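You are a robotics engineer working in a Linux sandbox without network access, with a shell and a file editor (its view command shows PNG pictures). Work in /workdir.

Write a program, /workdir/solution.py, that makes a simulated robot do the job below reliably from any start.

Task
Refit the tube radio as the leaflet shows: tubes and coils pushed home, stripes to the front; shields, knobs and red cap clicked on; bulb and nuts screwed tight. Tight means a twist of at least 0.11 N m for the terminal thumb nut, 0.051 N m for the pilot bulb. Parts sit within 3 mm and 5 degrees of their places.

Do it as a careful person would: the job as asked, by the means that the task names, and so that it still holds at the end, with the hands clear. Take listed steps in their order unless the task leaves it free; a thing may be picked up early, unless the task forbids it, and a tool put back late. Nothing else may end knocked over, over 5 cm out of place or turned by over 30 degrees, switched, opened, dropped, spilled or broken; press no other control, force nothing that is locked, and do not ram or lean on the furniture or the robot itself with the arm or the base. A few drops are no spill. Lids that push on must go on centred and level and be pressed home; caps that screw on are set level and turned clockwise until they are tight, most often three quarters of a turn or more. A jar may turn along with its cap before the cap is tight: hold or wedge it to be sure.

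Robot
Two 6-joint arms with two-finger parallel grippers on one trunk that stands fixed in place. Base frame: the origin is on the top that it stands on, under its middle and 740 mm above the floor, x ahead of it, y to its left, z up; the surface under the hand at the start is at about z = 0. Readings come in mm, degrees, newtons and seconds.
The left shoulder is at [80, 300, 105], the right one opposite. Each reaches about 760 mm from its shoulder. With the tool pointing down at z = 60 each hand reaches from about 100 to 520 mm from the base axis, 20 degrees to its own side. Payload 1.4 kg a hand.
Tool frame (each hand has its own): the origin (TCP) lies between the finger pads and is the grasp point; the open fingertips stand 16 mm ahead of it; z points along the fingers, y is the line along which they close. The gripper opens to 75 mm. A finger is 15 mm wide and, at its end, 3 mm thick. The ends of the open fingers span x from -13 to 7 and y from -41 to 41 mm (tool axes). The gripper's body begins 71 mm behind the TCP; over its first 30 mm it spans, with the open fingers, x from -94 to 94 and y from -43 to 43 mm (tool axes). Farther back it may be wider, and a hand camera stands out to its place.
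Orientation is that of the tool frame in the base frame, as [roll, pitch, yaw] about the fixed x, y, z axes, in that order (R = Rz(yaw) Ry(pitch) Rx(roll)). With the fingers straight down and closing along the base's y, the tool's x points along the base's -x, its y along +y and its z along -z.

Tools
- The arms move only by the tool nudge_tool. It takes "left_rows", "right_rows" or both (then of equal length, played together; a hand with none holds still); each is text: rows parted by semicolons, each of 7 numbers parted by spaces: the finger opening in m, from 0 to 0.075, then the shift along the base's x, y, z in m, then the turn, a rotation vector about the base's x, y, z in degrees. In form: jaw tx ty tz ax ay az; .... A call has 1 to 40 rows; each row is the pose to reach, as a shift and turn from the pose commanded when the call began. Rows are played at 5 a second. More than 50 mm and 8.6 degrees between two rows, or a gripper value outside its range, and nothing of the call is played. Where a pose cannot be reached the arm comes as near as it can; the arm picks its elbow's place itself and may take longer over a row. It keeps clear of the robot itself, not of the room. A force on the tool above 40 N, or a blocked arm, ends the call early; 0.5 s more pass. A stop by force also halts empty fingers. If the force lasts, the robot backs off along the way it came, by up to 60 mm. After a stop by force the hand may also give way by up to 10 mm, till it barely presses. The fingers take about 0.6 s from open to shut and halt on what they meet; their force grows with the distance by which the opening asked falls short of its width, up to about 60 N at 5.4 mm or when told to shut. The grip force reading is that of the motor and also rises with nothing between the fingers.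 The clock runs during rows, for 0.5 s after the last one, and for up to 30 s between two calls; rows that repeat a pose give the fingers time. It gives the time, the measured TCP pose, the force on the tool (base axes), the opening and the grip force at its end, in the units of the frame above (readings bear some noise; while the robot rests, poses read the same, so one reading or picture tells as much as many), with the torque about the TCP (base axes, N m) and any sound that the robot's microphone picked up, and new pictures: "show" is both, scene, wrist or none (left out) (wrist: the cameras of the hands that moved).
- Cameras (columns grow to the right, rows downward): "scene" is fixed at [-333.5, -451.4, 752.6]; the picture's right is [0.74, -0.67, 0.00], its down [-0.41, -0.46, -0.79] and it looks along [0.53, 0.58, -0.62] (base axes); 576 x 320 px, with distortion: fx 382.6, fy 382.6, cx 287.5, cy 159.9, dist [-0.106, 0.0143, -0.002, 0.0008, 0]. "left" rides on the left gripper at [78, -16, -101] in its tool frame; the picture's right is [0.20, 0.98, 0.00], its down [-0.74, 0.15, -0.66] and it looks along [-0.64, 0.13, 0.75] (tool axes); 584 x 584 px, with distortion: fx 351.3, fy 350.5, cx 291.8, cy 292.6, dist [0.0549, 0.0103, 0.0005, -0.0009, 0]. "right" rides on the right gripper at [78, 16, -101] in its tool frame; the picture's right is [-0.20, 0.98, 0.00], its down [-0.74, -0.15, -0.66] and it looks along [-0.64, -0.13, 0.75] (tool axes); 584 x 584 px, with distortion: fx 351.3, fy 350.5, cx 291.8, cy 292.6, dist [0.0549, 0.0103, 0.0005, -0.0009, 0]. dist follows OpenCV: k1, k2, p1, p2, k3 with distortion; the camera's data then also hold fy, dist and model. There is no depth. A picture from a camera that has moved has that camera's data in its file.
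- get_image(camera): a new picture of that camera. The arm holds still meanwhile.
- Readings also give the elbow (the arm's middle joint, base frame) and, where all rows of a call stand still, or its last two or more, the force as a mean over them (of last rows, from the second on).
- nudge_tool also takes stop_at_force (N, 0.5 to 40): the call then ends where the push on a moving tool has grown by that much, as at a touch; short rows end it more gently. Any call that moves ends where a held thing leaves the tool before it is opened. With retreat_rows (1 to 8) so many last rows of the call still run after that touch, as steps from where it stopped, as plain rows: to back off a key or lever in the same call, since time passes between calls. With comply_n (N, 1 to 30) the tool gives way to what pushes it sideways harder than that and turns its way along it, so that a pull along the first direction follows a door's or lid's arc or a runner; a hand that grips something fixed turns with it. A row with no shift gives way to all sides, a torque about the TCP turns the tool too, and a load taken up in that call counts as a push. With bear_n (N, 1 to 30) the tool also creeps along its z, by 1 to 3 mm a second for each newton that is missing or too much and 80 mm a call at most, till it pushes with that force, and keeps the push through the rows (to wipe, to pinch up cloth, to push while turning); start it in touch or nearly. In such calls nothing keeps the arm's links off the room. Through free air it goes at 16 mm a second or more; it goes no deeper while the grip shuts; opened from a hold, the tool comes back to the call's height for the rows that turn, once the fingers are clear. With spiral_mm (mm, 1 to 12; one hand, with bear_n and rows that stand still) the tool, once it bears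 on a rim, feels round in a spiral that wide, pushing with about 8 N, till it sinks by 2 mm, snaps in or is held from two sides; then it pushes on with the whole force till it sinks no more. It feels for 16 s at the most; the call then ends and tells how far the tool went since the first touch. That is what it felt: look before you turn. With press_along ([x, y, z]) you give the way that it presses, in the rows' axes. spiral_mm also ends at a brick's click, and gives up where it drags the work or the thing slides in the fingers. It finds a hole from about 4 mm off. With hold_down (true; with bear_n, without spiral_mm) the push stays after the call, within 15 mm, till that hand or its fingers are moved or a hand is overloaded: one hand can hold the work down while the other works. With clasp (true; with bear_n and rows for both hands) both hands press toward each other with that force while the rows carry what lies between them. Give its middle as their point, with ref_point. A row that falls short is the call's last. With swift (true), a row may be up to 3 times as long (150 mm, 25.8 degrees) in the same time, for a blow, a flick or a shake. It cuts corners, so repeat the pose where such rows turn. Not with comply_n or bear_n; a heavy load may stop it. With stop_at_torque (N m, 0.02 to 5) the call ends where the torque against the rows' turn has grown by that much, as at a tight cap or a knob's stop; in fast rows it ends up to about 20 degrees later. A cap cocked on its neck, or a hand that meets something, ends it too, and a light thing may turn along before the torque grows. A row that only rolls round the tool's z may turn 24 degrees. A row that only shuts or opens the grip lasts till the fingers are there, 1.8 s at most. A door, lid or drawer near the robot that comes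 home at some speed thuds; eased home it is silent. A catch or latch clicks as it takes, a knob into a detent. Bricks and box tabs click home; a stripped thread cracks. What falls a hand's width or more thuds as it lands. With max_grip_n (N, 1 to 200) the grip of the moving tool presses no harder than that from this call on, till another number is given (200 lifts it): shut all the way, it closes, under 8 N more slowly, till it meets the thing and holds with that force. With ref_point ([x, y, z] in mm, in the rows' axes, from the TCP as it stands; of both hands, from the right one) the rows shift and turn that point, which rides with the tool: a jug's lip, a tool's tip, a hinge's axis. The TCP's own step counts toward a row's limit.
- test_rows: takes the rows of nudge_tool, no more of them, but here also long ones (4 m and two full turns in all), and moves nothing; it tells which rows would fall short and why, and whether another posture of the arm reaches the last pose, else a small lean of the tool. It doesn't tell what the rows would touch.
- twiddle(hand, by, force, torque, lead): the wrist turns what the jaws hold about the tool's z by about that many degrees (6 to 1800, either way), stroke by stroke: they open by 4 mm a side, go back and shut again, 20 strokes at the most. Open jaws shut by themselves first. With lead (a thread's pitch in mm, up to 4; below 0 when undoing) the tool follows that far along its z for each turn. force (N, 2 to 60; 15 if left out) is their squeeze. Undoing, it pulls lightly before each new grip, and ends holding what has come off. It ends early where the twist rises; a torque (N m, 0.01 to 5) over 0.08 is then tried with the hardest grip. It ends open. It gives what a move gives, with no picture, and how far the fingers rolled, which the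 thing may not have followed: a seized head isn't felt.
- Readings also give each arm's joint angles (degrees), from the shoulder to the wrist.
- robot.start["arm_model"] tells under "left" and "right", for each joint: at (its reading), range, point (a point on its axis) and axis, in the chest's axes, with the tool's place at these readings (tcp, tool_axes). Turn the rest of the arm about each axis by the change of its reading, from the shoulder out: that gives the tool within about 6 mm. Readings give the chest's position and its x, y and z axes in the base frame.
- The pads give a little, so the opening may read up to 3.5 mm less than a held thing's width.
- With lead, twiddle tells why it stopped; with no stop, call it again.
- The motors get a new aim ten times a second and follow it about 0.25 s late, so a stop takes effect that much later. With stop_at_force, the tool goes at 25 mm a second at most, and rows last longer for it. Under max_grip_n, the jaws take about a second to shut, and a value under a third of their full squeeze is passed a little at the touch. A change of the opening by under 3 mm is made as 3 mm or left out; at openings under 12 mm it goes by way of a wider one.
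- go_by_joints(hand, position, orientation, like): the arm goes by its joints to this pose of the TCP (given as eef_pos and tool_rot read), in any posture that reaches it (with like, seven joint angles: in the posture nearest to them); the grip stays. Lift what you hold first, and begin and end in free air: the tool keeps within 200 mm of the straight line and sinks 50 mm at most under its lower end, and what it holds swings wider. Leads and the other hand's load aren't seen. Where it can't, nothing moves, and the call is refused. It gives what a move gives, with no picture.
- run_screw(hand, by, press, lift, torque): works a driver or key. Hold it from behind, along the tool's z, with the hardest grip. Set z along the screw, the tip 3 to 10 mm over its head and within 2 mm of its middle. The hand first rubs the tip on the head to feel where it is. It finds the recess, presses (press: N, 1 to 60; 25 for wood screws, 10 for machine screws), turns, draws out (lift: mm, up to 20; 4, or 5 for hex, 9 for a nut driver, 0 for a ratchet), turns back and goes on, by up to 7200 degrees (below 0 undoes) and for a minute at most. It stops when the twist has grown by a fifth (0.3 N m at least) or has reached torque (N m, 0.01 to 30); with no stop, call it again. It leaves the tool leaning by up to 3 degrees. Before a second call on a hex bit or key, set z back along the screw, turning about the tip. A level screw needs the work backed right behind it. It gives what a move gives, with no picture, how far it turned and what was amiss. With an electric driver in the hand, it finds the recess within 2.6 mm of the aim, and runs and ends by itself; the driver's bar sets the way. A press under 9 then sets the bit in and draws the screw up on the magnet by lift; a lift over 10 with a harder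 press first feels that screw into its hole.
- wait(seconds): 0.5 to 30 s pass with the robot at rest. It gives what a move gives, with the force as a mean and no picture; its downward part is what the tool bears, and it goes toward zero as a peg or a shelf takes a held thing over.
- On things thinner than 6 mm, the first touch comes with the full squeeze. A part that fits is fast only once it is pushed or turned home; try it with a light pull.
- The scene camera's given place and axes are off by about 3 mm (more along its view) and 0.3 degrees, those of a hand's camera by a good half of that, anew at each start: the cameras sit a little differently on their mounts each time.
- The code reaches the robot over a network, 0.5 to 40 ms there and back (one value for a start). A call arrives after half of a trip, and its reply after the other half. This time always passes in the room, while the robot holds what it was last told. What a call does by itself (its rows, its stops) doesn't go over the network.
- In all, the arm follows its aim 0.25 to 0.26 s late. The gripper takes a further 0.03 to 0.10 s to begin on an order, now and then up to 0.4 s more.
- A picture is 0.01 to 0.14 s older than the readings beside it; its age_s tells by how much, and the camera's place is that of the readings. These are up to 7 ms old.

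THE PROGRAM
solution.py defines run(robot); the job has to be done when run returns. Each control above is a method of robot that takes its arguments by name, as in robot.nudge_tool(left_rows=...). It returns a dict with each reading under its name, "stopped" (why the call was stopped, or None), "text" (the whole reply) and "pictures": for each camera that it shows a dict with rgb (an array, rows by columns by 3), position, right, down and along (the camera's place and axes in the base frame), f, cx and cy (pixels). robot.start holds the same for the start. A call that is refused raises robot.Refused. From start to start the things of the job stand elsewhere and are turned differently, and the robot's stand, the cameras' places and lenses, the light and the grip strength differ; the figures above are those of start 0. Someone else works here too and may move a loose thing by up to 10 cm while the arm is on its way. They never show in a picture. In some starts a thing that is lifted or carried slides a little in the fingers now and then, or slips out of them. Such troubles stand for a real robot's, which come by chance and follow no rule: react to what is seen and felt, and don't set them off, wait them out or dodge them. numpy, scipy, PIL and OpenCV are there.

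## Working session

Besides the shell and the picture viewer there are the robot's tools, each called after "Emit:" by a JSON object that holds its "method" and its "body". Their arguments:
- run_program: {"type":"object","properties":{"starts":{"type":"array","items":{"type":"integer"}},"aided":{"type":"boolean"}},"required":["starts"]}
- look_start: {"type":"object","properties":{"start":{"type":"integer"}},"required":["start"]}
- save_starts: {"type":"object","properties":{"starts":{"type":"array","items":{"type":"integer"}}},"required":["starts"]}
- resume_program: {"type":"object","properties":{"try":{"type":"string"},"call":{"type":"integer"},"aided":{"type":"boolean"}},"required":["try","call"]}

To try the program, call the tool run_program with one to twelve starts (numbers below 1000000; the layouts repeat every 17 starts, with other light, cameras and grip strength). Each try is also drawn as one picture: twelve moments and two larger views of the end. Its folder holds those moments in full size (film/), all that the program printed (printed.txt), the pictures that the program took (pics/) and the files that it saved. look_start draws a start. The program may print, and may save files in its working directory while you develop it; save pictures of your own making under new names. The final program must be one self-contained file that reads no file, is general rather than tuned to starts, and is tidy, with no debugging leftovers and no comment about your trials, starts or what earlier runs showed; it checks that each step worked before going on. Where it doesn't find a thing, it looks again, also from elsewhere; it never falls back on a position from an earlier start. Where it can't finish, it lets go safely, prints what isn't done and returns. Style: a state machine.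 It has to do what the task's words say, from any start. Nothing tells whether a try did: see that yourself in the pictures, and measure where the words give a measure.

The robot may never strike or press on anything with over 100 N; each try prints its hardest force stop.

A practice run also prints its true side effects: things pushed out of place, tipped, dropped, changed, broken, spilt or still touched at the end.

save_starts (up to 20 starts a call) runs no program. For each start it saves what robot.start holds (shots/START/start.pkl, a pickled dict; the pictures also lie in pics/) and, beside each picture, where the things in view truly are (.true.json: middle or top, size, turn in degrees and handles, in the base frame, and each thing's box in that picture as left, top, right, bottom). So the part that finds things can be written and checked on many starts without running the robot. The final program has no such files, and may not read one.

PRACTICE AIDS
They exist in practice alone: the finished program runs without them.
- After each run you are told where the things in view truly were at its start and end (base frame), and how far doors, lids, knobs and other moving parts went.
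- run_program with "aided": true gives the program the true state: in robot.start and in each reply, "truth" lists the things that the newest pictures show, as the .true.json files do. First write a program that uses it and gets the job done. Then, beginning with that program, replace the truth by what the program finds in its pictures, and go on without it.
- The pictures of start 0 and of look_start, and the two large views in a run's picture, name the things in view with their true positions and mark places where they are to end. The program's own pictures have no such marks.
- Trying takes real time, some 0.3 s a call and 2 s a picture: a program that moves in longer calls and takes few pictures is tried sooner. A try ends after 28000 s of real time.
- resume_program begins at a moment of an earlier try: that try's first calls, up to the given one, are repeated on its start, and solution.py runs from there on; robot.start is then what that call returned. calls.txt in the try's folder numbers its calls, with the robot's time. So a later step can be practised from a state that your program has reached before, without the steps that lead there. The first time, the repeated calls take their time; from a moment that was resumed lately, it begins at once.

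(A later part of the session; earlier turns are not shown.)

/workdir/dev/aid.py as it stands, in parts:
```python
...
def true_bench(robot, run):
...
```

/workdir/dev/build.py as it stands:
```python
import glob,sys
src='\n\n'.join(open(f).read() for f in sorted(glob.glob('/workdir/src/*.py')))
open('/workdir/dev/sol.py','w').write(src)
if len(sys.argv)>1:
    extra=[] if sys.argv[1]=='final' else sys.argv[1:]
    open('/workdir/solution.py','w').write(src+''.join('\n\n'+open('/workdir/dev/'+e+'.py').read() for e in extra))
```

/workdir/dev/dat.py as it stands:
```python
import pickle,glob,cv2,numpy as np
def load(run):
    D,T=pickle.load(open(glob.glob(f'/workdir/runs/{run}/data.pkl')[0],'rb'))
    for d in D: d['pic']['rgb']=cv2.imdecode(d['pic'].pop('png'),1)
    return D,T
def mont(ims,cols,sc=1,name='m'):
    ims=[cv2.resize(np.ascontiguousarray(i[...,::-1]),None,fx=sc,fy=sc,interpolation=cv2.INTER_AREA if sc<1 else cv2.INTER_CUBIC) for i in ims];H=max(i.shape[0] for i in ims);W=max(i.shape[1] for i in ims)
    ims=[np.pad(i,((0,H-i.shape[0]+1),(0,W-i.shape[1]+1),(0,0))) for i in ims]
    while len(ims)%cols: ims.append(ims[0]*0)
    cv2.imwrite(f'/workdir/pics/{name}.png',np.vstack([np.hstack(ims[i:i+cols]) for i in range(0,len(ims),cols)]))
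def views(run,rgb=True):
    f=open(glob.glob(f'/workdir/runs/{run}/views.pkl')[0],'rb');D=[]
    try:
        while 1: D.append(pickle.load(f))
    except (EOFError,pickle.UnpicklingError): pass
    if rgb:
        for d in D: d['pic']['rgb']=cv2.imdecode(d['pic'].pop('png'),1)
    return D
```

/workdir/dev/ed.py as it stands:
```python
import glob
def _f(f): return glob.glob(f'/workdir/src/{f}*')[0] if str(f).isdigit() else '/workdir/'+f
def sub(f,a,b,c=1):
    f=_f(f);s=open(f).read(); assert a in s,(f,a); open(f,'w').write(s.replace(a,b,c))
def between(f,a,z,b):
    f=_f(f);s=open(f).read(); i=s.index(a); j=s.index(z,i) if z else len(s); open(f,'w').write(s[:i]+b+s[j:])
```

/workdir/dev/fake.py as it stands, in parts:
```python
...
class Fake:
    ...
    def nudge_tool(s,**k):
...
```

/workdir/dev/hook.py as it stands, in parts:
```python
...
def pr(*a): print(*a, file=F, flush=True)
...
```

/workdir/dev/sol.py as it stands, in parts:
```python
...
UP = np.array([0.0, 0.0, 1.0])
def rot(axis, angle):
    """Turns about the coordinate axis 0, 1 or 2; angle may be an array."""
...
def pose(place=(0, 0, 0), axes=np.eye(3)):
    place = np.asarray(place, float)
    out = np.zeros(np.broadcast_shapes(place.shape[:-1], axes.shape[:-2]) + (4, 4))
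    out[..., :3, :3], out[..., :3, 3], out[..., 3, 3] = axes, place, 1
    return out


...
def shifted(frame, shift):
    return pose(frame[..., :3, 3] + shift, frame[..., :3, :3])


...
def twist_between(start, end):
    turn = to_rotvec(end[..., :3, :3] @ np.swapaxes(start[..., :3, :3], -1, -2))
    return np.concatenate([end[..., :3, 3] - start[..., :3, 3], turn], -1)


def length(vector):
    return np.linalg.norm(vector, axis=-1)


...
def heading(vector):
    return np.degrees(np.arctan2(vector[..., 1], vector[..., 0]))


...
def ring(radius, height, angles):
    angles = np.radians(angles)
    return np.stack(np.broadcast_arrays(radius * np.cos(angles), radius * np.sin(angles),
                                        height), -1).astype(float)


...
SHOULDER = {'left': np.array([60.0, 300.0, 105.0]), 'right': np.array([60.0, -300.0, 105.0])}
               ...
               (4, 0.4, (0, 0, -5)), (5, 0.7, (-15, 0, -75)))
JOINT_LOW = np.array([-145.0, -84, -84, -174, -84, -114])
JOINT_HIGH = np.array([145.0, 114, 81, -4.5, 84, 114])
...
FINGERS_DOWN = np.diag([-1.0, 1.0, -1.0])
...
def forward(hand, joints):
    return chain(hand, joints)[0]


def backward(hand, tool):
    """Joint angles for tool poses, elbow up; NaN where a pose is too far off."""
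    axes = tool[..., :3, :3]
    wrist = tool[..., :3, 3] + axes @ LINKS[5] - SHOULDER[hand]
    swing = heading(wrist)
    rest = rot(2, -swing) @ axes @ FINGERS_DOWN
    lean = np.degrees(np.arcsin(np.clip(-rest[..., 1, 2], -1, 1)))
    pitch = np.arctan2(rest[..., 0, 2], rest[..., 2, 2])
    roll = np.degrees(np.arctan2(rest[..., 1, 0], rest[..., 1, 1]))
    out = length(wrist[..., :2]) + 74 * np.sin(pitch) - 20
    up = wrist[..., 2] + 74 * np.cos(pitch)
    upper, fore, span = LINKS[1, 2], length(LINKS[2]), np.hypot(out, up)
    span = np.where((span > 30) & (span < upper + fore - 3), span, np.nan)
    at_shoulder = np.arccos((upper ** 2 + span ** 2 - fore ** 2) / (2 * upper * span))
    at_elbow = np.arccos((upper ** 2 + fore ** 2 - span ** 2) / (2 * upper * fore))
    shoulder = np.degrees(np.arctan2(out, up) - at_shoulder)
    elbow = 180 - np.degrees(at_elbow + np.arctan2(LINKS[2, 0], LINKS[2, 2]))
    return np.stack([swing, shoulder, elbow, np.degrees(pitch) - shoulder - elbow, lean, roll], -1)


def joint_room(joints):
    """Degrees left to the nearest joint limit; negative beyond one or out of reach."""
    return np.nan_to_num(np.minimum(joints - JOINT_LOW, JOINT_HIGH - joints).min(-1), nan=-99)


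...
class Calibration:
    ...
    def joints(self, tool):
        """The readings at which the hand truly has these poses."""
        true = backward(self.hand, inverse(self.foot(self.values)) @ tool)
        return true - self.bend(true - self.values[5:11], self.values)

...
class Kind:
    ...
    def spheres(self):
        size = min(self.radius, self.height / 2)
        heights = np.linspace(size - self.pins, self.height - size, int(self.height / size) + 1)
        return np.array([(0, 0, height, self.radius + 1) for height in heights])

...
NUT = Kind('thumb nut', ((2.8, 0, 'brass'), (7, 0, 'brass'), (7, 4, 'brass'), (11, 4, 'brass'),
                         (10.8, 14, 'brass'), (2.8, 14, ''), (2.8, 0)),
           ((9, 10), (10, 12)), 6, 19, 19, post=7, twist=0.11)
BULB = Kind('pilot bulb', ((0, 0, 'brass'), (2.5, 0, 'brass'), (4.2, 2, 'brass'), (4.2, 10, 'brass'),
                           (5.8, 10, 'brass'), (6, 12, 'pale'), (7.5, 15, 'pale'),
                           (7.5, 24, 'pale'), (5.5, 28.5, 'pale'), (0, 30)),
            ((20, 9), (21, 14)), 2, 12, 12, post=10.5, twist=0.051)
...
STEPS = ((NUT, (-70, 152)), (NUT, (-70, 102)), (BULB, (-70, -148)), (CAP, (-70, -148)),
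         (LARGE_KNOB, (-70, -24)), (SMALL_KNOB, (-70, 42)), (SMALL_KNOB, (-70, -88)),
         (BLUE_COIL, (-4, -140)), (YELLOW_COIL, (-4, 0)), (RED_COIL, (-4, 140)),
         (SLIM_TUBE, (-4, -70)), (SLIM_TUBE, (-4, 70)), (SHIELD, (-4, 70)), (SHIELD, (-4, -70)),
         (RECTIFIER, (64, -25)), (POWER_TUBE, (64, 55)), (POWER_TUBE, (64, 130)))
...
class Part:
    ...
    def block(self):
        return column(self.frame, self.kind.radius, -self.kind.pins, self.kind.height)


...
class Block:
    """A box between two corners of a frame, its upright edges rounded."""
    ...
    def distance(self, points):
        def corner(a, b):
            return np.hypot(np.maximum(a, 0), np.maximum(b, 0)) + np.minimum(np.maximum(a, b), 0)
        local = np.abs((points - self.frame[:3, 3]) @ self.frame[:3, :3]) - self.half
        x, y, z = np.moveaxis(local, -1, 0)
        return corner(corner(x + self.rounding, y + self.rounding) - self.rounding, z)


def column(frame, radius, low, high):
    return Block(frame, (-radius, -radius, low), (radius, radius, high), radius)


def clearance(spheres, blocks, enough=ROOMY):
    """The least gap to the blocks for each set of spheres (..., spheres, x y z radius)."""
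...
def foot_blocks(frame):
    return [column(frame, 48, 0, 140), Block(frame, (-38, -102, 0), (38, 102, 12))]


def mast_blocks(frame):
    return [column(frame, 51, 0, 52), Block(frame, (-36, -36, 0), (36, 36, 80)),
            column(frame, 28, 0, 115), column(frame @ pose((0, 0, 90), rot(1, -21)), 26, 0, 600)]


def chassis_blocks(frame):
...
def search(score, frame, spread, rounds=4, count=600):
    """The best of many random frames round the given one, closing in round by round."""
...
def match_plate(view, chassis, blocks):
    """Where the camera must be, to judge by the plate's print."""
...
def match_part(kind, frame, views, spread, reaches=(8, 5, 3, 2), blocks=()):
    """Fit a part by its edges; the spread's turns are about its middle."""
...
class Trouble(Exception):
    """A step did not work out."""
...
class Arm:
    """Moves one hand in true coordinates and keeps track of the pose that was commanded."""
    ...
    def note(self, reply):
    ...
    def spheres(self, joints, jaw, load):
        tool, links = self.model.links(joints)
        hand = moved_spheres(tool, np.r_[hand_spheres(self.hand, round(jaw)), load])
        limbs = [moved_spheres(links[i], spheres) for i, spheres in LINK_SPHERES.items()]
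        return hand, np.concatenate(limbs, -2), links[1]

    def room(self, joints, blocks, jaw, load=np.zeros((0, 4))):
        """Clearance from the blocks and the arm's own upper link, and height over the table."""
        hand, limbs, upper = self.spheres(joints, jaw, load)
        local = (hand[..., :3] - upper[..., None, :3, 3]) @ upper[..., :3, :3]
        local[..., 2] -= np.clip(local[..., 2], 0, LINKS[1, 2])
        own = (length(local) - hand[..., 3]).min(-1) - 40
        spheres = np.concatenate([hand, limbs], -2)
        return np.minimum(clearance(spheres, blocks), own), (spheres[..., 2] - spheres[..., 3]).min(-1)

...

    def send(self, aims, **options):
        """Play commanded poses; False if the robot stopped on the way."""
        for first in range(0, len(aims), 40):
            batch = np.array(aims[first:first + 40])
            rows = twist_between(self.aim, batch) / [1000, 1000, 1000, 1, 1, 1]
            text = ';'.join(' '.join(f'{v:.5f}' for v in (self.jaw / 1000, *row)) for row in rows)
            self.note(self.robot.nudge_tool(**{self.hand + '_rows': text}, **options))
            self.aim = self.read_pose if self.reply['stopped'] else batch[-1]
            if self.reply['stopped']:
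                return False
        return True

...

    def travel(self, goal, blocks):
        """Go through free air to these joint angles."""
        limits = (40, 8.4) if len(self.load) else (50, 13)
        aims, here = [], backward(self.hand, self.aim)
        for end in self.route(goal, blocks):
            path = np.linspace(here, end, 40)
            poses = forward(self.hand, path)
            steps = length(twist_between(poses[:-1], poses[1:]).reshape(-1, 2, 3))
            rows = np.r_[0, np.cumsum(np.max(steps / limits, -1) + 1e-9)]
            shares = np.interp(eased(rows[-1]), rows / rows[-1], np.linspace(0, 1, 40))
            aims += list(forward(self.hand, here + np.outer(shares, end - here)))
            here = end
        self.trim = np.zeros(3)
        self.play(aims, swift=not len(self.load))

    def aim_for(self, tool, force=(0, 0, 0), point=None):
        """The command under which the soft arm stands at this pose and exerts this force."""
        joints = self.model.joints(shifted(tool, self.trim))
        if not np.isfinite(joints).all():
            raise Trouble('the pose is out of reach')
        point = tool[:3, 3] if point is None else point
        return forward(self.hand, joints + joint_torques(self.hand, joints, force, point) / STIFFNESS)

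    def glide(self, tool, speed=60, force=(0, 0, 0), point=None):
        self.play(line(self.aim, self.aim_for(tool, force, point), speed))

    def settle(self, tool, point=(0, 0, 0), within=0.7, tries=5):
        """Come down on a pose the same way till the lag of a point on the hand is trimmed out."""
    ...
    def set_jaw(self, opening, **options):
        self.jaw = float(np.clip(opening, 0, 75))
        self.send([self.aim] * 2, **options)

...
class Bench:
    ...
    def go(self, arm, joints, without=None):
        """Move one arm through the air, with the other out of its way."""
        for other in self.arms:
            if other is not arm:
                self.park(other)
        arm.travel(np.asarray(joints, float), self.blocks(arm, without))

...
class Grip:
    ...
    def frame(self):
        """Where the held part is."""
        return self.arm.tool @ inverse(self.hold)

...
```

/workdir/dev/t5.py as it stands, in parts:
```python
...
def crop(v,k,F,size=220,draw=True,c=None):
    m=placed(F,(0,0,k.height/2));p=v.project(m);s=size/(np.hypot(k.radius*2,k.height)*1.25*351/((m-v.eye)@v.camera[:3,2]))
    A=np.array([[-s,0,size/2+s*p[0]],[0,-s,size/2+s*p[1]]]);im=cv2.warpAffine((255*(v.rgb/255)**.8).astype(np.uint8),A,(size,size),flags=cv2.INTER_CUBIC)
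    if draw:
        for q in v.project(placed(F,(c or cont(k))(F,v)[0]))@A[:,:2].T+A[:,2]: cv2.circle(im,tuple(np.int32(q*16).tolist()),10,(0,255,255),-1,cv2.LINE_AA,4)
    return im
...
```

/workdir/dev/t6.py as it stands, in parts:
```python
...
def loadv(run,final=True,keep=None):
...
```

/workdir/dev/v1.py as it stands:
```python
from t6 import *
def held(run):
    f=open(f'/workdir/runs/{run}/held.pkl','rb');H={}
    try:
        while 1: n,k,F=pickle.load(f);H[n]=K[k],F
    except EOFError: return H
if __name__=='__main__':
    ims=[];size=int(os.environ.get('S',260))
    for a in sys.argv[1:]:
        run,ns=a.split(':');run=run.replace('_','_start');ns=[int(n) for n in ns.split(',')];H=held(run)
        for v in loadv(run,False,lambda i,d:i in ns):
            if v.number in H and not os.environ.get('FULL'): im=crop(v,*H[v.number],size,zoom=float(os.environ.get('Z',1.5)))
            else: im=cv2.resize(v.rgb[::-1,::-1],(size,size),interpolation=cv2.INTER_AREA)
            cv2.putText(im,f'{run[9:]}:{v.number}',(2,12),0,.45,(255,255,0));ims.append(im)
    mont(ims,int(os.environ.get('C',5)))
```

Emit:
{"method": "resume_program", "body": {"try": "017_start19", "call": 237}}

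```text
start 19: the program ran to its end; ended at 426 s after 19 calls; force stops 0; side effects: none; picture: runs/018_start19/film.png
truly, at the start (base frame, mm): terminal thumb nut middle [477.0, 236.0, 7.0], turned 56.0 degrees; terminal thumb nut middle [389.0, 397.0, 7.0], turned 157.0 degrees; pilot bulb middle [238.0, -128.0, 8.0], turned 66.0 degrees; small knob middle [486.0, -13.0, 10.0], turned -76.0 degrees; large knob middle [165.0, 292.0, 10.0], turned 95.0 degrees; small knob middle [450.0, -372.0, 10.0], turned -17.0 degrees; red coil middle [415.0, -150.0, 41.0], turned -90.0 degrees; yellow coil middle [492.0, -253.0, 17.0], turned -90.0 degrees; blue coil middle [415.0, -90.0, 41.0], turned -90.0 degrees; slim tube middle [242.0, 449.0, 50.0], turned -79.0 degrees; tube shield middle [303.0, -204.0, 20.0], turned -55.0 degrees; tube shield middle [331.0, -97.0, 20.0], turned 133.0 degrees; power tube middle [317.0, 428.0, 62.0], turned -79.0 degrees; rectifier tube middle [304.0, 496.0, 63.0], turned -79.0 degrees; coil holder middle [415.0, -175.0, 10.0], turned -90.0 degrees; radio chassis middle [325.0, 160.0, 53.0], turned -90.0 degrees
truly, at the end (base frame, mm): terminal thumb nut middle [477.0, 236.0, 7.0], turned 56.0 degrees; terminal thumb nut middle [389.0, 397.0, 7.0], turned 157.0 degrees; red bulb cap middle [257.0, 12.0, 72.0], turned -97.0 degrees; small knob middle [486.0, -13.0, 10.0], turned -76.0 degrees; large knob middle [165.0, 292.0, 10.0], turned 95.0 degrees; blue coil middle [415.0, -90.0, 41.0], turned -90.0 degrees; slim tube middle [228.0, 517.0, 50.0], turned -79.0 degrees; tube shield middle [303.0, -204.0, 20.0], turned -55.0 degrees; power tube middle [317.0, 428.0, 62.0], turned -79.0 degrees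; radio chassis middle [325.0, 160.0, 53.0], turned -90.0 degrees; tube holder middle [269.0, 490.0, 10.0], turned -79.0 degrees; coil holder middle [415.0, -175.0, 10.0], turned -90.0 degrees
```

```bash
cd /workdir; cat runs/018*/log.txt | cut -c1-900
```

```text
(0, 0, -32) [  7.  -35.3  61.3 -32.5  -0.3  30.5] (np.float64(4.174946181021696), np.float64(5.061548159408012)) {'stopped': None, 'text': "left hand would fall short: row 1 (row 1: the arm would meet the robot's body; short by 24.0 mm and 0.0 degrees; another posture of the arm reaches the last pose)", 'left hand would fall short': "row 1 (row 1: the arm would meet the robot's body; short by 24.0 mm and 0.0 degrees; another posture of the arm reaches the last pose)"}
(-30, 0, -32) [  9.3 -45.   64.4 -25.8  -0.5  28.3] (np.float64(-24.4962612313294), np.float64(5.15465223971087)) {'stopped': None, 'text': "left hand would fall short: row 1 (row 1: the arm would meet the robot's body; short by 43.0 mm and 0.0 degrees; no clear posture reaches the last pose from here; it does with the tool turned by [-18.0, 24.0, -2.0] degrees about the base axes)", 'left hand would fall short': "row 1 (row 1: the arm would meet the robot's body; short by 43.0 mm and 0.0 degrees; no clear posture reaches the last pose from here; it does with the tool turned by [-18.0, 24.0, -2.0] degrees about the base axes)"}
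(-60, 0, 0) [ 13.7 -54.2  59.  -11.1  -1.   23.9] (np.float64(-36.775826385350705), np.float64(37.15236634262987)) {'stopped': None, 'text': "left hand would fall short: row 1 (row 1: the arm would meet the robot's body; short by 60.0 mm and 0.0 degrees; no clear posture reaches the last pose from here)", 'left hand would fall short': "row 1 (row 1: the arm would meet the robot's body; short by 60.0 mm and 0.0 degrees; no clear posture reaches the last pose from here)"}
(0, 0, 30) [  7.  -36.7  47.7 -17.4  -0.3  30.5] (np.float64(15.251117605085625), np.float64(67.02138713483812)) {'stopped': None, 'text': 'every row is in reach', 'every row is in reach': ''}
-8 [-0.3 -0.5  1.2 -0.1  0.1  0. ] [  6.9 -36.5  56.  -25.9  -0.3  30.7] [2.3 1.4 1.8] {}
-16 [ 0.2 -0.6  6.9  0.   0.   0. ] [  6.8 -36.4  56.5 -26.5  -0.2  30.8] [-0.7  0.  -0.1] {}
-24 [ 0.1 -0.6 14.9  0.   0.   0. ] [  6.8 -36.4  56.5 -26.5  -0.2  30.8] [0.4 1.3 0.8] {}
-30 [ 0.1 -0.6 20.9  0.   0.   0. ] [  6.8 -36.4  56.5 -26.5  -0.2  30.8] [-0.7 -0.4  1. ] {}
-10 [-0.2  0.1 18.9 -0.1  0.3  0. ] [  7.1 -36.5  52.4 -22.1  -0.3  30.4] [-2.2 -1.7 -2.8] {}
10 [ 1.3 -0.2 18.8 -0.   0.2 -0.1] [  7.  -36.2  47.8 -17.8  -0.3  30.6] [-1.4  0.4 -4. ] {}
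clock: 425.8
left_eef_pos: [166.6, 289.5, 84.7]
left_tool_rot: [-176.6, 5.2, -142.4]
left_ft_force: [-1.4, 0.4, -4.0]
left_ft_torque: [0.01, -0.07, -0.02]
left_width: 48.5
left_grip_force: 0.0
left_joint angles: [-6.8, -36.1, 0.0, 137.8, 72.1, 89.7, 30.6]
left_elbow: [-75.2, 283.9, 318.0]
right_eef_
(-63, 50, -54, -21, 18, 32) every row is in reach
(-63, 56, -60, -21, 18, 32) left hand would fall short: row 1 (row 1: the arm can't take that pose from this posture; short by 6.0 mm and 1.0 degrees; no clear posture reaches the last pose from here; it does with the tool turned by [-12.0, 6.0, -8.0] degrees about the base axes)
(-63, 60, -66, -21, 18, 32) left hand would fall short: row 1 (row 1: the arm can't take that pose from this posture; short by 9.0 mm and 1.0 degrees; no clear posture reaches the last pose from here; it does with the tool turned by [-11.0, 6.0, -8.0] degrees about the base axes)
(-63, 64, -72, -21, 18, 32) left hand would fall short: row 1 (row 1: the arm can't take that pose from this posture; short by 11.0 mm and 1.0 degrees; no clear posture reaches the last pose from here; it does with the tool turned by [-11.0, 5.0, -8.0] degrees about the base axes)
(20, -20, -4, -3, 0, 0) left hand would fall short: row 1 (row 1: joint 4 at its end (1 is at the shoulder); short by 42.0 mm and 5.0 degrees; no clear posture reaches the last pose from here; it does with the tool turned by [13.0, -7.0, 5.0] degrees about the base axes)
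(20, -20, -4, 0, 0, 0) left hand would fall short: row 1 (row 1: joint 4 at its end (1 is at the shoulder); short by 67.0 mm and 7.0 degrees; no clear posture reaches the last pose from here; it does with the tool turned by [13.0, -7.0, 4.0] degrees about the base axes)
(20, 0, 10, -10, 0, 117) every row is in reach
(20, 0, 10, -10, 0, 121) left hand would fall short: row 1 (row 1: joint 6 at its end (1 is at the shoulder); short by 6.0 mm and 3.0 degrees; no clear posture reaches the last pose from here; it does with the tool turned by [-9.0, -12.0, 0.0] degrees about the base axes)
```

```bash
cd /workdir; cat > dev/ex14.py <<'E'
def rows(a, aims): return ';'.join(' '.join(f'{v:.5f}' for v in (a.jaw/1000, *r)) for r in twist_between(a.aim, np.array(aims))/[1000, 1000, 1000, 1, 1, 1])
def run(robot):
    import re
    robot.start = robot.nudge_tool(left_rows='0.049 0 0 0 0 0 0', right_rows='0.049 0 0 0 0 0 0', show='both')
    a = Arm(robot, 'left'); T = a.aim; rng = np.random.default_rng(0); out = []
    a.send([shifted(T, (0, 0, -20))]); pr([k for k in a.reply], [l for l in a.reply['text'].split('\n') if not l.startswith(('left_', 'right_', 'chest'))]); a.aim = a.read_pose
    a.send([shifted(T, (20, 0, 20))]); j0 = np.array([0, -5, 20, -30, 0, 0.]); a.travel(j0, []); j0 = backward('left', a.aim)
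    B = foot_blocks(pose((60, 300, 0)))+mast_blocks(pose())
    while len(out) < 260:
        j = rng.uniform([-120, -50, -65, -120, -70, -114], [110, 80, 85, -2, 70, 114]); J = np.linspace(j0, j, 41)[1:]
        r, h = a.room(J, B, 49)
        if h.min() < 0 or (r.min() > 12 and len(out) % 3) or forward('left', j)[2, 3] > 200: continue
        try: t = robot.test_rows(left_rows=rows(a, forward('left', J)))['text']
        except robot.Refused as e: t = 'refused '+str(e)
        out.append((J, t))
    pickle.dump(out, open('tr.pkl', 'wb'))
E
python3 dev/build.py hook ex14
```

```text
(no output)
```

Emit:
{"method": "resume_program", "body": {"try": "017_start19", "call": 237}}

```text
start 19: the program ran to its end; ended at 431 s after 264 calls; force stops 0; side effects: none; picture: runs/019_start19/film.png
truly, at the start (base frame, mm): terminal thumb nut middle [477.0, 236.0, 7.0], turned 56.0 degrees; terminal thumb nut middle [389.0, 397.0, 7.0], turned 157.0 degrees; pilot bulb middle [238.0, -128.0, 8.0], turned 66.0 degrees; small knob middle [486.0, -13.0, 10.0], turned -76.0 degrees; large knob middle [165.0, 292.0, 10.0], turned 95.0 degrees; small knob middle [450.0, -372.0, 10.0], turned -17.0 degrees; red coil middle [415.0, -150.0, 41.0], turned -90.0 degrees; yellow coil middle [492.0, -253.0, 17.0], turned -90.0 degrees; blue coil middle [415.0, -90.0, 41.0], turned -90.0 degrees; slim tube middle [242.0, 449.0, 50.0], turned -79.0 degrees; tube shield middle [303.0, -204.0, 20.0], turned -55.0 degrees; tube shield middle [331.0, -97.0, 20.0], turned 133.0 degrees; power tube middle [317.0, 428.0, 62.0], turned -79.0 degrees; rectifier tube middle [304.0, 496.0, 63.0], turned -79.0 degrees; coil holder middle [415.0, -175.0, 10.0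], turned -90.0 degrees; radio chassis middle [325.0, 160.0, 53.0], turned -90.0 degrees
truly, at the end (base frame, mm): terminal thumb nut middle [477.0, 236.0, 7.0], turned 56.0 degrees; terminal thumb nut middle [389.0, 397.0, 7.0], turned 157.0 degrees; red bulb cap middle [257.0, 12.0, 72.0], turned -97.0 degrees; small knob middle [486.0, -13.0, 10.0], turned -76.0 degrees; large knob middle [165.0, 292.0, 10.0], turned 95.0 degrees; blue coil middle [415.0, -90.0, 41.0], turned -90.0 degrees; slim tube middle [228.0, 517.0, 50.0], turned -79.0 degrees; slim tube middle [242.0, 449.0, 50.0], turned -79.0 degrees; tube shield middle [303.0, -204.0, 20.0], turned -55.0 degrees; power tube middle [290.0, 565.0, 62.0], turned -79.0 degrees; power tube middle [317.0, 428.0, 62.0], turned -79.0 degrees; rectifier tube middle [304.0, 496.0, 63.0], turned -79.0 degrees; radio chassis middle [325.0, 160.0, 53.0], turned -90.0 degrees; tube holder middle [269.0, 490.0, 10.0], turned -79.0 degrees; leaflet middle [619.0, 180.0, 133.0], turned -90.0 degrees; coil holder middle [415.0, -175.0, 10.0], turned -90.0 degrees
```

```bash
cd /workdir; cat runs/019*/log.txt | cut -c1-900; cd dev; cat > t10.py <<'E'
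from t6 import *
import re,fake,collections
a=Arm(fake.Fake(2),'left');B=foot_blocks(pose((60,300,0)))+mast_blocks(pose())
O=pickle.load(open(glob.glob('../runs/019*/tr.pkl')[0],'rb'));R=collections.defaultdict(list)
for J,t in O:
    m=re.search(r'\(row (\d+): ([^;]*);',t)
    if not m: R[t[:30]].append(None);continue
    j=J[int(m[1])-1];R[m[2]].append((min(joint_room(j)*3,a.room(j,B,49)[0]),j,a.room(j,[],49)[0],a.room(j,B[:2],49)[0],a.room(j,B[2:],49)[0]))
for k,v in R.items():
    print(k,len(v))
    if v[0]:
        for x in sorted(v,key=lambda x:-x[0])[:12 if 'body' in k else 4]: print('  ',x[1],np.array(x[2:]))
        print(np.percentile([x[0] for x in v],[10,50,75,90]))
E
python3 t10.py
```

```text
['stopped', 'text', 'clock', 'left_eef_pos', 'left_tool_rot', 'left_ft_force', 'left_ft_torque', 'left_width', 'left_grip_force', 'left_joint angles', 'left_elbow', 'left hand out of reach, approached as far as the arm can', 'right_eef_pos', 'right_tool_rot', 'right_ft_force', 'right_ft_torque', 'right_width', 'right_grip_force', 'right_joint angles', 'right_elbow', "left joints allow a turn about the tool's z of", 'chest position', 'chest axes', 'pictures'] ['clock: 422.1', "left hand out of reach, approached as far as the arm can: row 1 (row 1: the arm would meet the robot's body; short by 14.0 mm and 0.0 degrees)", "left joints allow a turn about the tool's z of: [20.0, 0.0]"]
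the arm would meet the robot's body 153
   [-79.7  -8.9  40.1 -15.3 -19.9 -53.6] [25. 25. 25.]
   [ 27.2  -3.   57.4 -24.4  36.1 -65. ] [25. 25. 25.]
   [-48.2 -22.1  47.2 -19.2 -18.8  17.5] [25. 25. 25.]
   [-38.1 -13.8  48.8 -19.4 -18.7  40.2] [25. 25. 25.]
   [ 87.8 -13.6  56.  -63.8 -49.9 -24. ] [25. 25. 25.]
   [-58.1 -11.4  54.3 -27.1 -26.3  57.9] [25. 25. 25.]
   [ 59.4 -12.6  45.9 -17.3   0.8  27.5] [24.5 24.5 24.5]
   [-56.1 -16.6  44.1 -17.5 -18.   11.9] [24. 24. 24.]
   [-25.   -5.6  49.1 -19.6 -26.   16.6] [25.  23.8 25. ]
   [-59.5   1.9  39.1 -17.4 -10.3  17.2] [25.  23.6 25. ]
   [ 77.3 -13.3  62.6 -25.6 -43.3  64.8] [20.8 20.8 20.8]
   [-43.7 -42.   65.5 -57.4 -61.2 -35.9] [19.3 17.6 19.3]
[-15.7  -5.2   2.5  13.3]
every row is in reach 89
the arm would meet the other arm 14
   [-84.9  56.2 -31.7 -95.   54.4  31.4] [25. 25. 25.]
   [-92.1  41.2 -17.7 -38.5 -27.4  68.1] [25. 25. 25.]
   [-86.4  46.5 -21.7 -42.1  53.7 -73.5] [25. 25. 25.]
   [-88.8  38.8 -15.4 -61.6  20.7 -81.6] [25. 25. 25.]
[25. 25. 25. 25.]
joint 6 at its end (1 is at the shoulder) 4
   [-88.1   6.7  27.3 -26.   32.9 -89.2] [25. 25. 25.]
   [ 88.4   0.6  28.2 -35.5  38.7  92.5] [25. 25. 25.]
   [-92.2   7.5  26.  -26.1  49.1 -85.2] [25.  25.  21.8]
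   [-72.4 -11.7  60.6 -13.4  50.5 -89. ] [-1.8 -1.8 -1.8]
[ 5.3 23.4 25.  25. ]
```

```bash
cd /workdir/dev; cat >> t10.py <<'E'
n=0
for J,t in O:
    m=re.search(r'\(row (\d+): ([^;]*);',t)
    if m and 'other' not in t and a.room(J[int(m[1])-1],B,49)[0]>24 and n<7: n+=1;print(J[0],J[-1],t[:260])
E
python3 t10.py | tail -7; tail -n +236 ../runs/019*/calls.txt | head -8;  head -8 ../runs/019*/calls.txt
```

```text
[ -2.2  -5.1  20.6 -29.6  -0.6  -1.5] [-88.6  -9.4  42.4 -13.7 -22.2 -59.5] left hand would fall short: row 36, 37, 38, 39, 40 (row 36: the arm would meet the robot's body; short by 6.0 mm and 3.0 degrees; no clear posture reaches the last pose from here; it does with the tool turned by [12.0, 9.0, -2.0] degrees about the base axes)
[  0.9  -4.9  21.3 -29.8   1.2  -2.2] [ 37.5  -2.3  71.6 -22.3  49.7 -89.6] left hand would fall short: row 29, 30, 31, 32, 33, 34, 35, 36, 37, 38, 39, 40 (row 29: the arm would meet the robot's body; short by 4.0 mm and 2.0 degrees; no clear posture reaches the last pose from here)
[ -2.4  -5.9  21.4 -29.5  -0.9   0.9] [-96.3 -39.1  74.5  -8.4 -37.7  35. ] left hand would fall short: row 20, 21, 22, 23, 24, 25, 26, 27, 28, 29, 30, 31, 32, 33, 34, 35, 36, 37, 38, 39, 40 (row 20: the arm would meet the robot's body; short by 12.0 mm and 2.0 degrees; no clear posture reaches the last pose from here)
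[ -2.6  -4.7  20.2 -29.9   1.   -2.6] [-103.6    8.7   28.6  -25.3   38.7 -105. ] left hand would fall short: row 34, 35, 36, 37, 38, 39, 40 (row 34: joint 6 at its end (1 is at the shoulder); short by 6.0 mm and 121.0 degrees; no clear posture reaches the last pose from here; it does with the tool turned by [12.0, 25.0, 11.0] degrees about
[  2.5  -5.3  21.1 -29.5   0.    1.1] [ 99.  -17.7  63.2  -8.8   1.3  45.8] left hand would fall short: row 24, 25, 26, 27, 28, 29, 30, 31, 32, 33, 34, 35, 36, 37, 38, 39, 40 (row 24: the arm would meet the robot's body; short by 8.0 mm and 4.0 degrees; no clear posture reaches the last pose from here)
[ -2.1  -5.5  21.6 -29.4  -1.    2.2] [-84.6 -24.5  83.9  -6.4 -41.6  89.3] left hand would fall short: row 18, 19, 20, 21, 22, 23, 24, 25, 26, 27, 28, 29, 30, 31, 32, 33, 34, 35, 36, 37, 38, 39, 40 (row 18: the arm would meet the robot's body; short by 14.0 mm and 2.0 degrees; no clear posture reaches the last pose from here)
[  2.7  -5.3  21.1 -31.   -1.5  -0.7] [106.5 -15.5  63.7 -71.  -60.4 -29. ] left hand would fall short: row 33, 34, 35, 36, 37, 38, 39, 40 (row 33: the arm would meet the robot's body; short by 9.0 mm and 2.0 degrees; no clear posture reaches the last pose from here; it does with the tool turned by [-1.0, -10.0, -11.0] degrees about t
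236 419.9 s nudge_tool
237 420.6 s nudge_tool
238 421.4 s nudge_tool
239 422.1 s nudge_tool
240 422.9 s nudge_tool
241 424.8 s nudge_tool
242 424.8 s test_rows
243 424.8 s test_rows
1 1.8 s nudge_tool
2 3.7 s nudge_tool
3 5.4 s nudge_tool
4 7.3 s nudge_tool
5 9.1 s nudge_tool
6 9.8 s nudge_tool
7 11.8 s nudge_tool
8 12.5 s nudge_tool
```

```bash
cd /workdir/dev; cat > t11.py <<'E'
from t6 import *
import re,fake
from scipy.optimize import minimize
a=Arm(fake.Fake(2),'left')
O=pickle.load(open(glob.glob('../runs/019*/tr.pkl')[0],'rb'));ok=[];bad=[]
for J,t in O:
    m=re.search(r'\(row (\d+): ([^;]*);',t)
    if not m: ok+=list(J[9::10]);continue
    i=int(m[1])-1
    if 'body' in m[2]: bad.append(J[i]);ok.append(J[i-1])
def feats(J):
    hand,limbs,upper=a.spheres(J,49,a.load);local=(hand[...,:3]-upper[...,None,:3,3])@upper[...,:3,:3];loc=local.copy();local[...,2]-=np.clip(local[...,2],0,264)
    own=length(local)-hand[...,3]-40
    foot=np.min([b.distance(hand[...,:3]) for b in foot_blocks(pose((60,300,0)))],0)-hand[...,3]
    mast=np.min([b.distance(hand[...,:3]) for b in mast_blocks(pose())],0)-hand[...,3]
    n=own.shape[1];G=[slice(0,n-20),slice(n-20,n-4),slice(n-4,n)]
    return np.array([[x[:,g].min(1) for g in G] for x in (own,foot,mast)]).reshape(9,-1).T,clearance(limbs,mast_blocks(pose()),99.),loc[:,n-4]
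A,la,_=feats(np.array(ok));Bd,lb,loc=feats(np.array(bad));A=np.c_[A,la];Bd=np.c_[Bd,lb]
print('least among ok',A.min(0),np.percentile(A,2,axis=0))
m=A.min(0);w=np.argmin(Bd-m,1)
for k in range(10): print(k,(w==k).sum(),np.sort(Bd[w==k,k])[::-1][:14])
for i in np.argsort(-(Bd-m).min(1))[:8]: print(bad[i],Bd[i],loc[i])
E
python3 t11.py
```

```text
least among ok [  4.2   2.   -9.9  -5.2  10.6  -0.  -11.3  -5.8 -15.3 -13.2] [11.5 15.2 -5.   7.5 21.7  9.9 -3.2  5.8 13.1 15.6]
0 17 [49.5 30.4 29.4 29.2 24.5 14.8 14.5 14.3  6.9  5.3  4.7  4.4  3.5  3.5]
1 4 [12.7 10.6  0.7 -3.9]
2 33 [24.   9.1  6.3  6.1  2.4 -0.2 -0.8 -3.  -3.5 -4.7 -5.2 -5.3 -5.6 -5.8]
3 7 [ 26.1  23.6   4.6   3.   -7.7 -10.9 -16.5]
4 10 [37.1 26.8 23.9 21.8 13.7 12.4 12.3  9.9  7.9  6.2]
5 20 [35.9 19.1 13.2 10.7  8.6  8.3  8.2  7.7  7.4  7.   5.5  5.   4.6  4.1]
6 39 [ 2.9  0.4 -2.5 -2.8 -3.1 -4.8 -4.9 -4.9 -4.9 -5.  -6.  -7.  -7.5 -8.3]
7 9 [ 16.   -3.5  -3.9  -5.   -9.3  -9.8 -12.1 -15.6 -19.3]
8 8 [ -6.1  -8.  -10.1 -13.1 -13.5 -17.9 -21.  -31.6]
9 6 [ 15.4 -12.4 -19.4 -20.  -24.1 -28. ]
[-79.7  -8.9  40.1 -15.3 -19.9 -53.6] [ 49.5  58.4  43.   42.9  65.4  47.6  39.6  50.1 155.3  80.4] [76.3 66.3 42.7]
[ 87.8 -13.6  56.  -63.8 -49.9 -24. ] [135.4 115.3  45.5 116.5 106.9  35.9 442.4 428.9 352.1  99. ] [ 80.9 -22.  -60.6]
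[-56.1 -16.6  44.1 -17.5 -18.   11.9] [ 38.8  46.7  24.   43.7  51.5  51.4 101.1 118.2 185.7  99. ] [ 56.6 -59.3  85.2]
[-58.1 -11.4  54.3 -27.1 -26.3  57.9] [46.8 42.6 87.6 26.1 51.4 92.  71.3 84.  94.7 99. ] [ 109.1 -131.    55.7]
[-59.5   1.9  39.1 -17.4 -10.3  17.2] [ 56.1  66.6  39.8  23.6  79.4  64.5  95.4  98.9 149.3  99. ] [ 74.1 -63.9  84. ]
[-99.4  50.8 -22.8  -7.1  59.9 -29.4] [194.9 176.4  97.3 279.2 282.  281.7  61.3  48.1  73.8  15.4] [131.4  75.1 299. ]
[ 27.2  -3.   57.4 -24.4  36.1 -65. ] [ 40.7  32.1  78.2  30.4  37.1  86.3 322.7 317.5 390.2  99. ] [ 91.2 122.   77.3]
[-48.2 -22.1  47.2 -19.2 -18.8  17.5] [ 30.4  35.5  31.3  41.1  39.2  49.9 116.2 140.8 189.5  99. ] [ 54.2 -70.9  79.5]
```

```bash
cd /workdir; awk '$2>520 && $2<541' runs/017_start18/calls.txt | paste -s | sed 's/nudge_tool//g'; cd dev; python3 - <<'E'
from ed import *
sub(20,'[-145.0, -84, -84, -174','[-145.0, -84, -53, -174')
sub(20,'span < upper + fore - 3','span < upper + fore - 0.5')
sub(60,'.min(-1) - 40','.min(-1) - 48')
sub(35,'column(frame, 48, 0, 140), Block(frame, (-38, -102, 0), (38, 102, 12))','column(frame, 56, 0, 140), Block(frame, (-42, -106, 0), (42, 106, 18))')
between(60,'    def send(','    def travel(','''    def rows(self, aims):
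        rows = twist_between(self.aim, np.array(aims)) / [1000, 1000, 1000, 1, 1, 1]
        text = ';'.join(' '.join(f'{v:.5f}' for v in (self.jaw / 1000, *row)) for row in rows)
        return {self.hand + '_rows': text}

    def send(self, aims, **options):
        """Play commanded poses; gives the reason if the robot stopped or fell short."""
        for first in range(0, len(aims), 40):
            batch = aims[first:first + 40]
            self.note(self.robot.nudge_tool(**self.rows(batch), **options))
            short = any('out of reach' in name for name in self.reply)
            reason = self.reply['stopped'] or short and 'the pose is out of reach'
            self.aim = self.read_pose if reason else batch[-1]
            if reason:
                return reason
        return ''

    def play(self, aims, **options):
        reason = self.send(aims, **options)
        if reason:
            raise Trouble(reason)

''')
from dat import *
D=views('017_start18',False);print([(i,d['clock']) for i,d in enumerate(D)][59:63])
E
cat > ex14.py <<'E'
def run(robot):
    robot.start = robot.nudge_tool(left_rows='0.034 0 0 0 0 0 0', right_rows='0.027 0 0 0 0 0 0', show='both')
    b = true_bench(robot, '017_start18'); L, R = b.arms
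    for a, k, xy in ((R, BULB, (-70, -148)), (L, NUT, (-70, 102))):
        home = b.chassis@pose((*xy, k.seat)); T = home@pose(sum(k.grips[0])*UP, rot(2, heading(home[:3, 3]-SHOULDER[a.hand])+50)@FINGERS_DOWN)
        b.go(a, a.model.joints(shifted(T, 35*UP)))
        for g in (12, 20, 30, 45, 200):
            a.settle(T); a.set_jaw(0, max_grip_n=g); o = []
            for t in (2, 4, 6, 9, 12, 16, 20, 25, 30, 36):
                a.glide(T@pose(axes=rot(2, t)), force=-3*UP); o.append(a.torque[2])
            pr(k.name, g, a.reply[a.hand+'_grip_force'], np.array(o)*100, a.heard); a.set_jaw(k.opening)
        a.glide(shifted(T, 35*UP))
    a = L; T = b.chassis@pose((-4, 70, 75), rot(1, -15)@FINGERS_DOWN); b.go(a, a.model.joints(shifted(T, 20*UP))); rng = np.random.default_rng(0)
    side = ring(1, 0, a.joints[0]+90)
    def prof(*st): return lambda G: [a.aim_for(shifted(G, s*side+z*UP)) for s, z in st]
    P = {'now': prof((1.5, 4), (3, 9), (2.2, 6.7), (.7, 2.2), (0, 0)),
         'slow': prof((1.5, 4), (3, 9), (3, 9), (2.5, 7.5), (2, 6), (1.5, 4.5), (1, 3), (.6, 1.8), (.3, .9), (.1, .3), (0, 0)),
         'long': prof((2, 6), (5, 14), (5, 14), (4, 11), (3, 8), (2, 6), (1.5, 4.5), (1, 3), (.6, 1.8), (.3, .9), (.1, .3), (0, 0)),
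         'dither': lambda G: [a.aim_for(shifted(G, ring(r, .7*r*np.cos(i*1.05), i*60))) for i, r in enumerate(np.linspace(3.5, 0, 16))]}
    for n, p in P.items():
        o = []; o2 = []
        for i in range(8):
            G = shifted(T, rng.normal(size=3)); a.play(p(G)); o.append(twist_between(G, a.tool)[:3]); a.glide(shifted(G, -5*UP), 10); o2.append(twist_between(G, a.tool)[:3]+5*UP)
        pr(n, np.mean(o, 0), np.std(o, 0)*10, 'then', np.mean(o2, 0), np.std(o2, 0)*10)
E
cd ..; python3 dev/build.py hook aid ex14
```

```text
236 526.6 s 	237 527.5 s 	238 530.2 s 	239 531.8 s 	240 532.5 s 	241 534.0 s 	242 535.0 s 	243 535.9 s 	244 537.0 s 	245 538.3 s 	246 539.1 s 
[(59, 513.9), (60, 532.5), (61, 539.1), (62, 545.9)]
```

Emit:
{"method": "resume_program", "body": {"try": "017_start18", "call": 246}}

```text
start 18: the program ran to its end; ended at 856 s after 208 calls; force stops 0; side effects: none; picture: runs/020_start18/film.png
truly, at the start (base frame, mm): terminal thumb nut middle [542.0, 453.0, 7.0], turned 67.0 degrees; terminal thumb nut middle [83.0, 487.0, 7.0], turned -76.0 degrees; pilot bulb middle [235.0, -122.0, 8.0], turned 73.0 degrees; red bulb cap middle [344.0, -388.0, 14.0], turned 7.0 degrees; small knob middle [131.0, -220.0, 10.0], turned 20.0 degrees; large knob middle [422.0, 15.0, 10.0], turned -144.0 degrees; small knob middle [282.0, -182.0, 10.0], turned 164.0 degrees; red coil middle [359.0, -177.0, 41.0], turned -91.0 degrees; yellow coil middle [480.0, -286.0, 17.0], turned -89.0 degrees; blue coil middle [360.0, -117.0, 41.0], turned -91.0 degrees; slim tube middle [279.0, 474.0, 50.0], turned -97.0 degrees; slim tube middle [270.0, 405.0, 50.0], turned -97.0 degrees; tube shield middle [99.0, -10.0, 20.0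], turned 110.0 degrees; tube shield middle [104.0, 129.0, 20.0], turned -37.0 degrees; power tube middle [352.0, 501.0, 62.0], turned -97.0 degrees; power tube middle [336.0, 362.0, 62.0], turned -97.0 degrees
truly, at the end (base frame, mm): terminal thumb nut middle [542.0, 453.0, 7.0], turned 67.0 degrees; terminal thumb nut middle [207.0, 212.0, 63.0], turned -130.0 degrees; pilot bulb middle [207.0, -38.0, 67.0], turned -37.0 degrees; red bulb cap middle [344.0, -388.0, 14.0], turned 7.0 degrees; small knob middle [131.0, -220.0, 10.0], turned 20.0 degrees; large knob middle [422.0, 15.0, 10.0], turned -144.0 degrees; small knob middle [282.0, -182.0, 10.0], turned 164.0 degrees; red coil middle [359.0, -177.0, 41.0], turned -91.0 degrees; yellow coil middle [480.0, -286.0, 17.0], turned -89.0 degrees; blue coil middle [360.0, -117.0, 41.0], turned -91.0 degrees; slim tube middle [279.0, 474.0, 50.0], turned -97.0 degrees; slim tube middle [270.0, 405.0, 50.0], turned -97.0 degrees; tube shield middle [99.0, -10.0, 20.0], turned 110.0 degrees; tube shield middle [104.0, 129.0, 20.0], turned -37.0 degrees; power tube middle [352.0, 501.0, 62.0], turned -97.0 degrees; power tube middle [336.0, 362.0, 62.0], turned -97.0 degrees
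```

```bash
cd /workdir; cat runs/020*/log.txt
```

```text
pilot bulb 12 11.7 [10. 11.  6. 16.  8.  6. 10. 16.  9. 11.] 
pilot bulb 20 18.0 [ 3. 14. 12. 10. 12.  9. 22. 16. 17. 18.] 
pilot bulb 30 26.1 [10. 11. 10. 12. 15. 18. 27. 22. 13. 14.] 
pilot bulb 45 40.7 [ 8. 10. 16. 11. 21. 28. 26. 25. 16. 12.] 
pilot bulb 200 57.5 [12. 12. 13. 16. 24. 32. 33. 32. 17. 11.] 
thumb nut 12 9.8 [11.  6.  8.  8.  8.  3. 10. -2.  3.  2.] 
thumb nut 20 16.1 [12. 16. 10. 15. 13. 10. -1. -1.  5. 19.] 
thumb nut 30 26.6 [14. 20. 15. -1. 12.  8.  6. -5.  8. 38.] 
thumb nut 45 36.7 [25. 30. 33. 27. 23. 14. -4. -6.  5. 31.] 
thumb nut 200 57.1 [21. 40. 48. 36. 26. 16. 10. -6.  9. 49.] 
now [-0.2  0.4  2. ] [2.9 4.5 3.7] then [-0.3  0.1  1.7] [3.4 2.9 4.2]
slow [-0.4 -0.2  2. ] [3.6 1.9 3.2] then [-0.7 -0.2  1.7] [3.5 3.  4.3]
long [-0.9 -0.7  1.9] [4.5 5.2 4.1] then [-1.2 -0.6  1.5] [3.2 3.9 3.9]
dither [-2.  -1.   0.6] [4.7 4.6 4.5] then [-1.7 -1.2  1.8] [3.1 2.7 3.5]
```

```bash
cd /workdir/dev; cat > v2.py <<'E'
from v1 import *
def seated(run):
    C=pickle.load(open(f'/workdir/runs/{run}/cal.pkl','rb'))[0];H=held(run);out=[]
    for n,(k,F) in H.items():
        for kk,xy in STEPS:
            h=C@pose((*xy,k.seat))
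            if kk is k and length(h[:3,3]-F[:3,3])<6: out+=[(n,k,h),(n+1,k,h)]
    V={v.number:v for v in loadv(run,False,lambda i,d:i in [o[0] for o in out])}
    for n,k,h in out:
        if n not in V: continue
        v=V[n];v.model.covariance*=1e-6;m=match_plate(v,C,chassis_blocks(C)+[Part(k,h).block()]);v.camera=m.frame;v.eye=m.frame[:3,3]
        yield v,k,h,m
if __name__=='__main__':
    ims=[]
    for run in sys.argv[1:]:
        for v,k,h,m in seated(run):
            f=match_part(k,h,[v],np.diag([3,3,3,2,2,.01]),(4,3,2));print(run,v.number,k.name,round(m.found),twist_between(h,f.frame),round(f.share,2))
            if len(ims)<10 and v.number in (56,57,58,47,48,65,66,72,36,37): ims.append(crop(v,k,h,330,zoom=1.1))
    mont(ims,5)
E
python3 v2.py 017_start22 017_start25 017_start18 017_start19
```

```text
017_start22 36 blue coil 128 [ 0.9  0.1 -0.2  0.1 -0.2 -0. ] 0.69
017_start22 37 blue coil 154 [ 1.1 -0.  -0.9 -0.1 -0.2 -0. ] 0.75
017_start22 47 slim tube 205 [ 0.6  0.2  1.4  1.3 -1.   0. ] 0.64
017_start22 48 slim tube 299 [-0.4 -0.6  3.7  0.8 -1.2  0. ] 0.62
017_start22 58 tube shield 244 [ 0.2  0.3  0.1  0.7 -0.6  0. ] 0.69
017_start22 59 tube shield 263 [ 0.8  0.5 -2.  -0.6  1.7 -0. ] 0.77
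017_start22 65 rectifier tube 119 [ 0.7  0.1  0.2  0.3 -1.1 -0. ] 0.62
017_start22 66 rectifier tube 118 [-0.3 -0.1  2.3  0.1 -0.  -0. ] 0.65
017_start22 72 power tube 120 [-0.5 -0.5  0.2 -0.3  0.5 -0. ] 0.49
017_start22 73 power tube 143 [-1.  -0.6  2.5  0.3 -0.2  0. ] 0.52
017_start25 36 yellow coil 239 [ 1.   0.8 -0.3  0.  -0.  -0. ] 0.65
017_start25 37 yellow coil 171 [-0.2  0.2 -2.5 -0.8  0.4  0. ] 0.8
017_start25 43 blue coil 205 [ 0.8  0.4 -0.5  0.  -0.  -0. ] 0.76
017_start25 44 blue coil 256 [ 0.7  0.6 -0.8  0.1 -0.1 -0. ] 0.83
017_start25 50 slim tube 166 [ 1.1  0.6 -0.4  0.2  0.1  0. ] 0.63
017_start25 51 slim tube 218 [-0.6 -1.1  3.5  0.2 -0.7 -0. ] 0.66
017_start25 62 rectifier tube 117 [ 1.   0.2 -0.  -0.   0.4 -0. ] 0.57
017_start25 63 rectifier tube 118 [-0.   0.1  1.4 -0.2  0.   0. ] 0.66
017_start25 69 power tube 149 [ 1.8 -0.5  0.4 -0.5 -1.2 -0. ] 0.51
017_start25 70 power tube 152 [-1.   0.4  2.6 -1.  -0.6 -0. ] 0.59
017_start18 69 red cap 55 [-0.6 -1.3 -1.7  0.  -1.7  0. ] 0.56
017_start18 70 red cap 44 [-1.6 -1.3 -2.6  0.4 -0.3 -0. ] 0.66
017_start18 76 power tube 233 [-0.6  0.4  0.5 -0.1  0.7  0. ] 0.4
017_start18 77 power tube 215 [-0.8  0.7  3.1 -0.1  0.2 -0. ] 0.44
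017_start18 88 power tube 119 [-0.6 -0.  -0.5 -0.3  1.4 -0. ] 0.44
017_start18 89 power tube 129 [-1.2  0.1  3.1 -0.1  0.2  0. ] 0.54
017_start19 49 red cap 216 [-0.2  0.   1.3 -0.4  2.8  0. ] 0.83
017_start19 50 red cap 262 [ 1.   0.1 -0.  -1.5  2.6 -0. ] 0.77
017_start19 75 tube shield 253 [ 1.8 -0.3 -0.9 -0.4  0.2 -0. ] 0.71
017_start19 76 tube shield 96 [ 4.8 -0.5 -0.8 -0.2 -1.   0. ] 0.84
```

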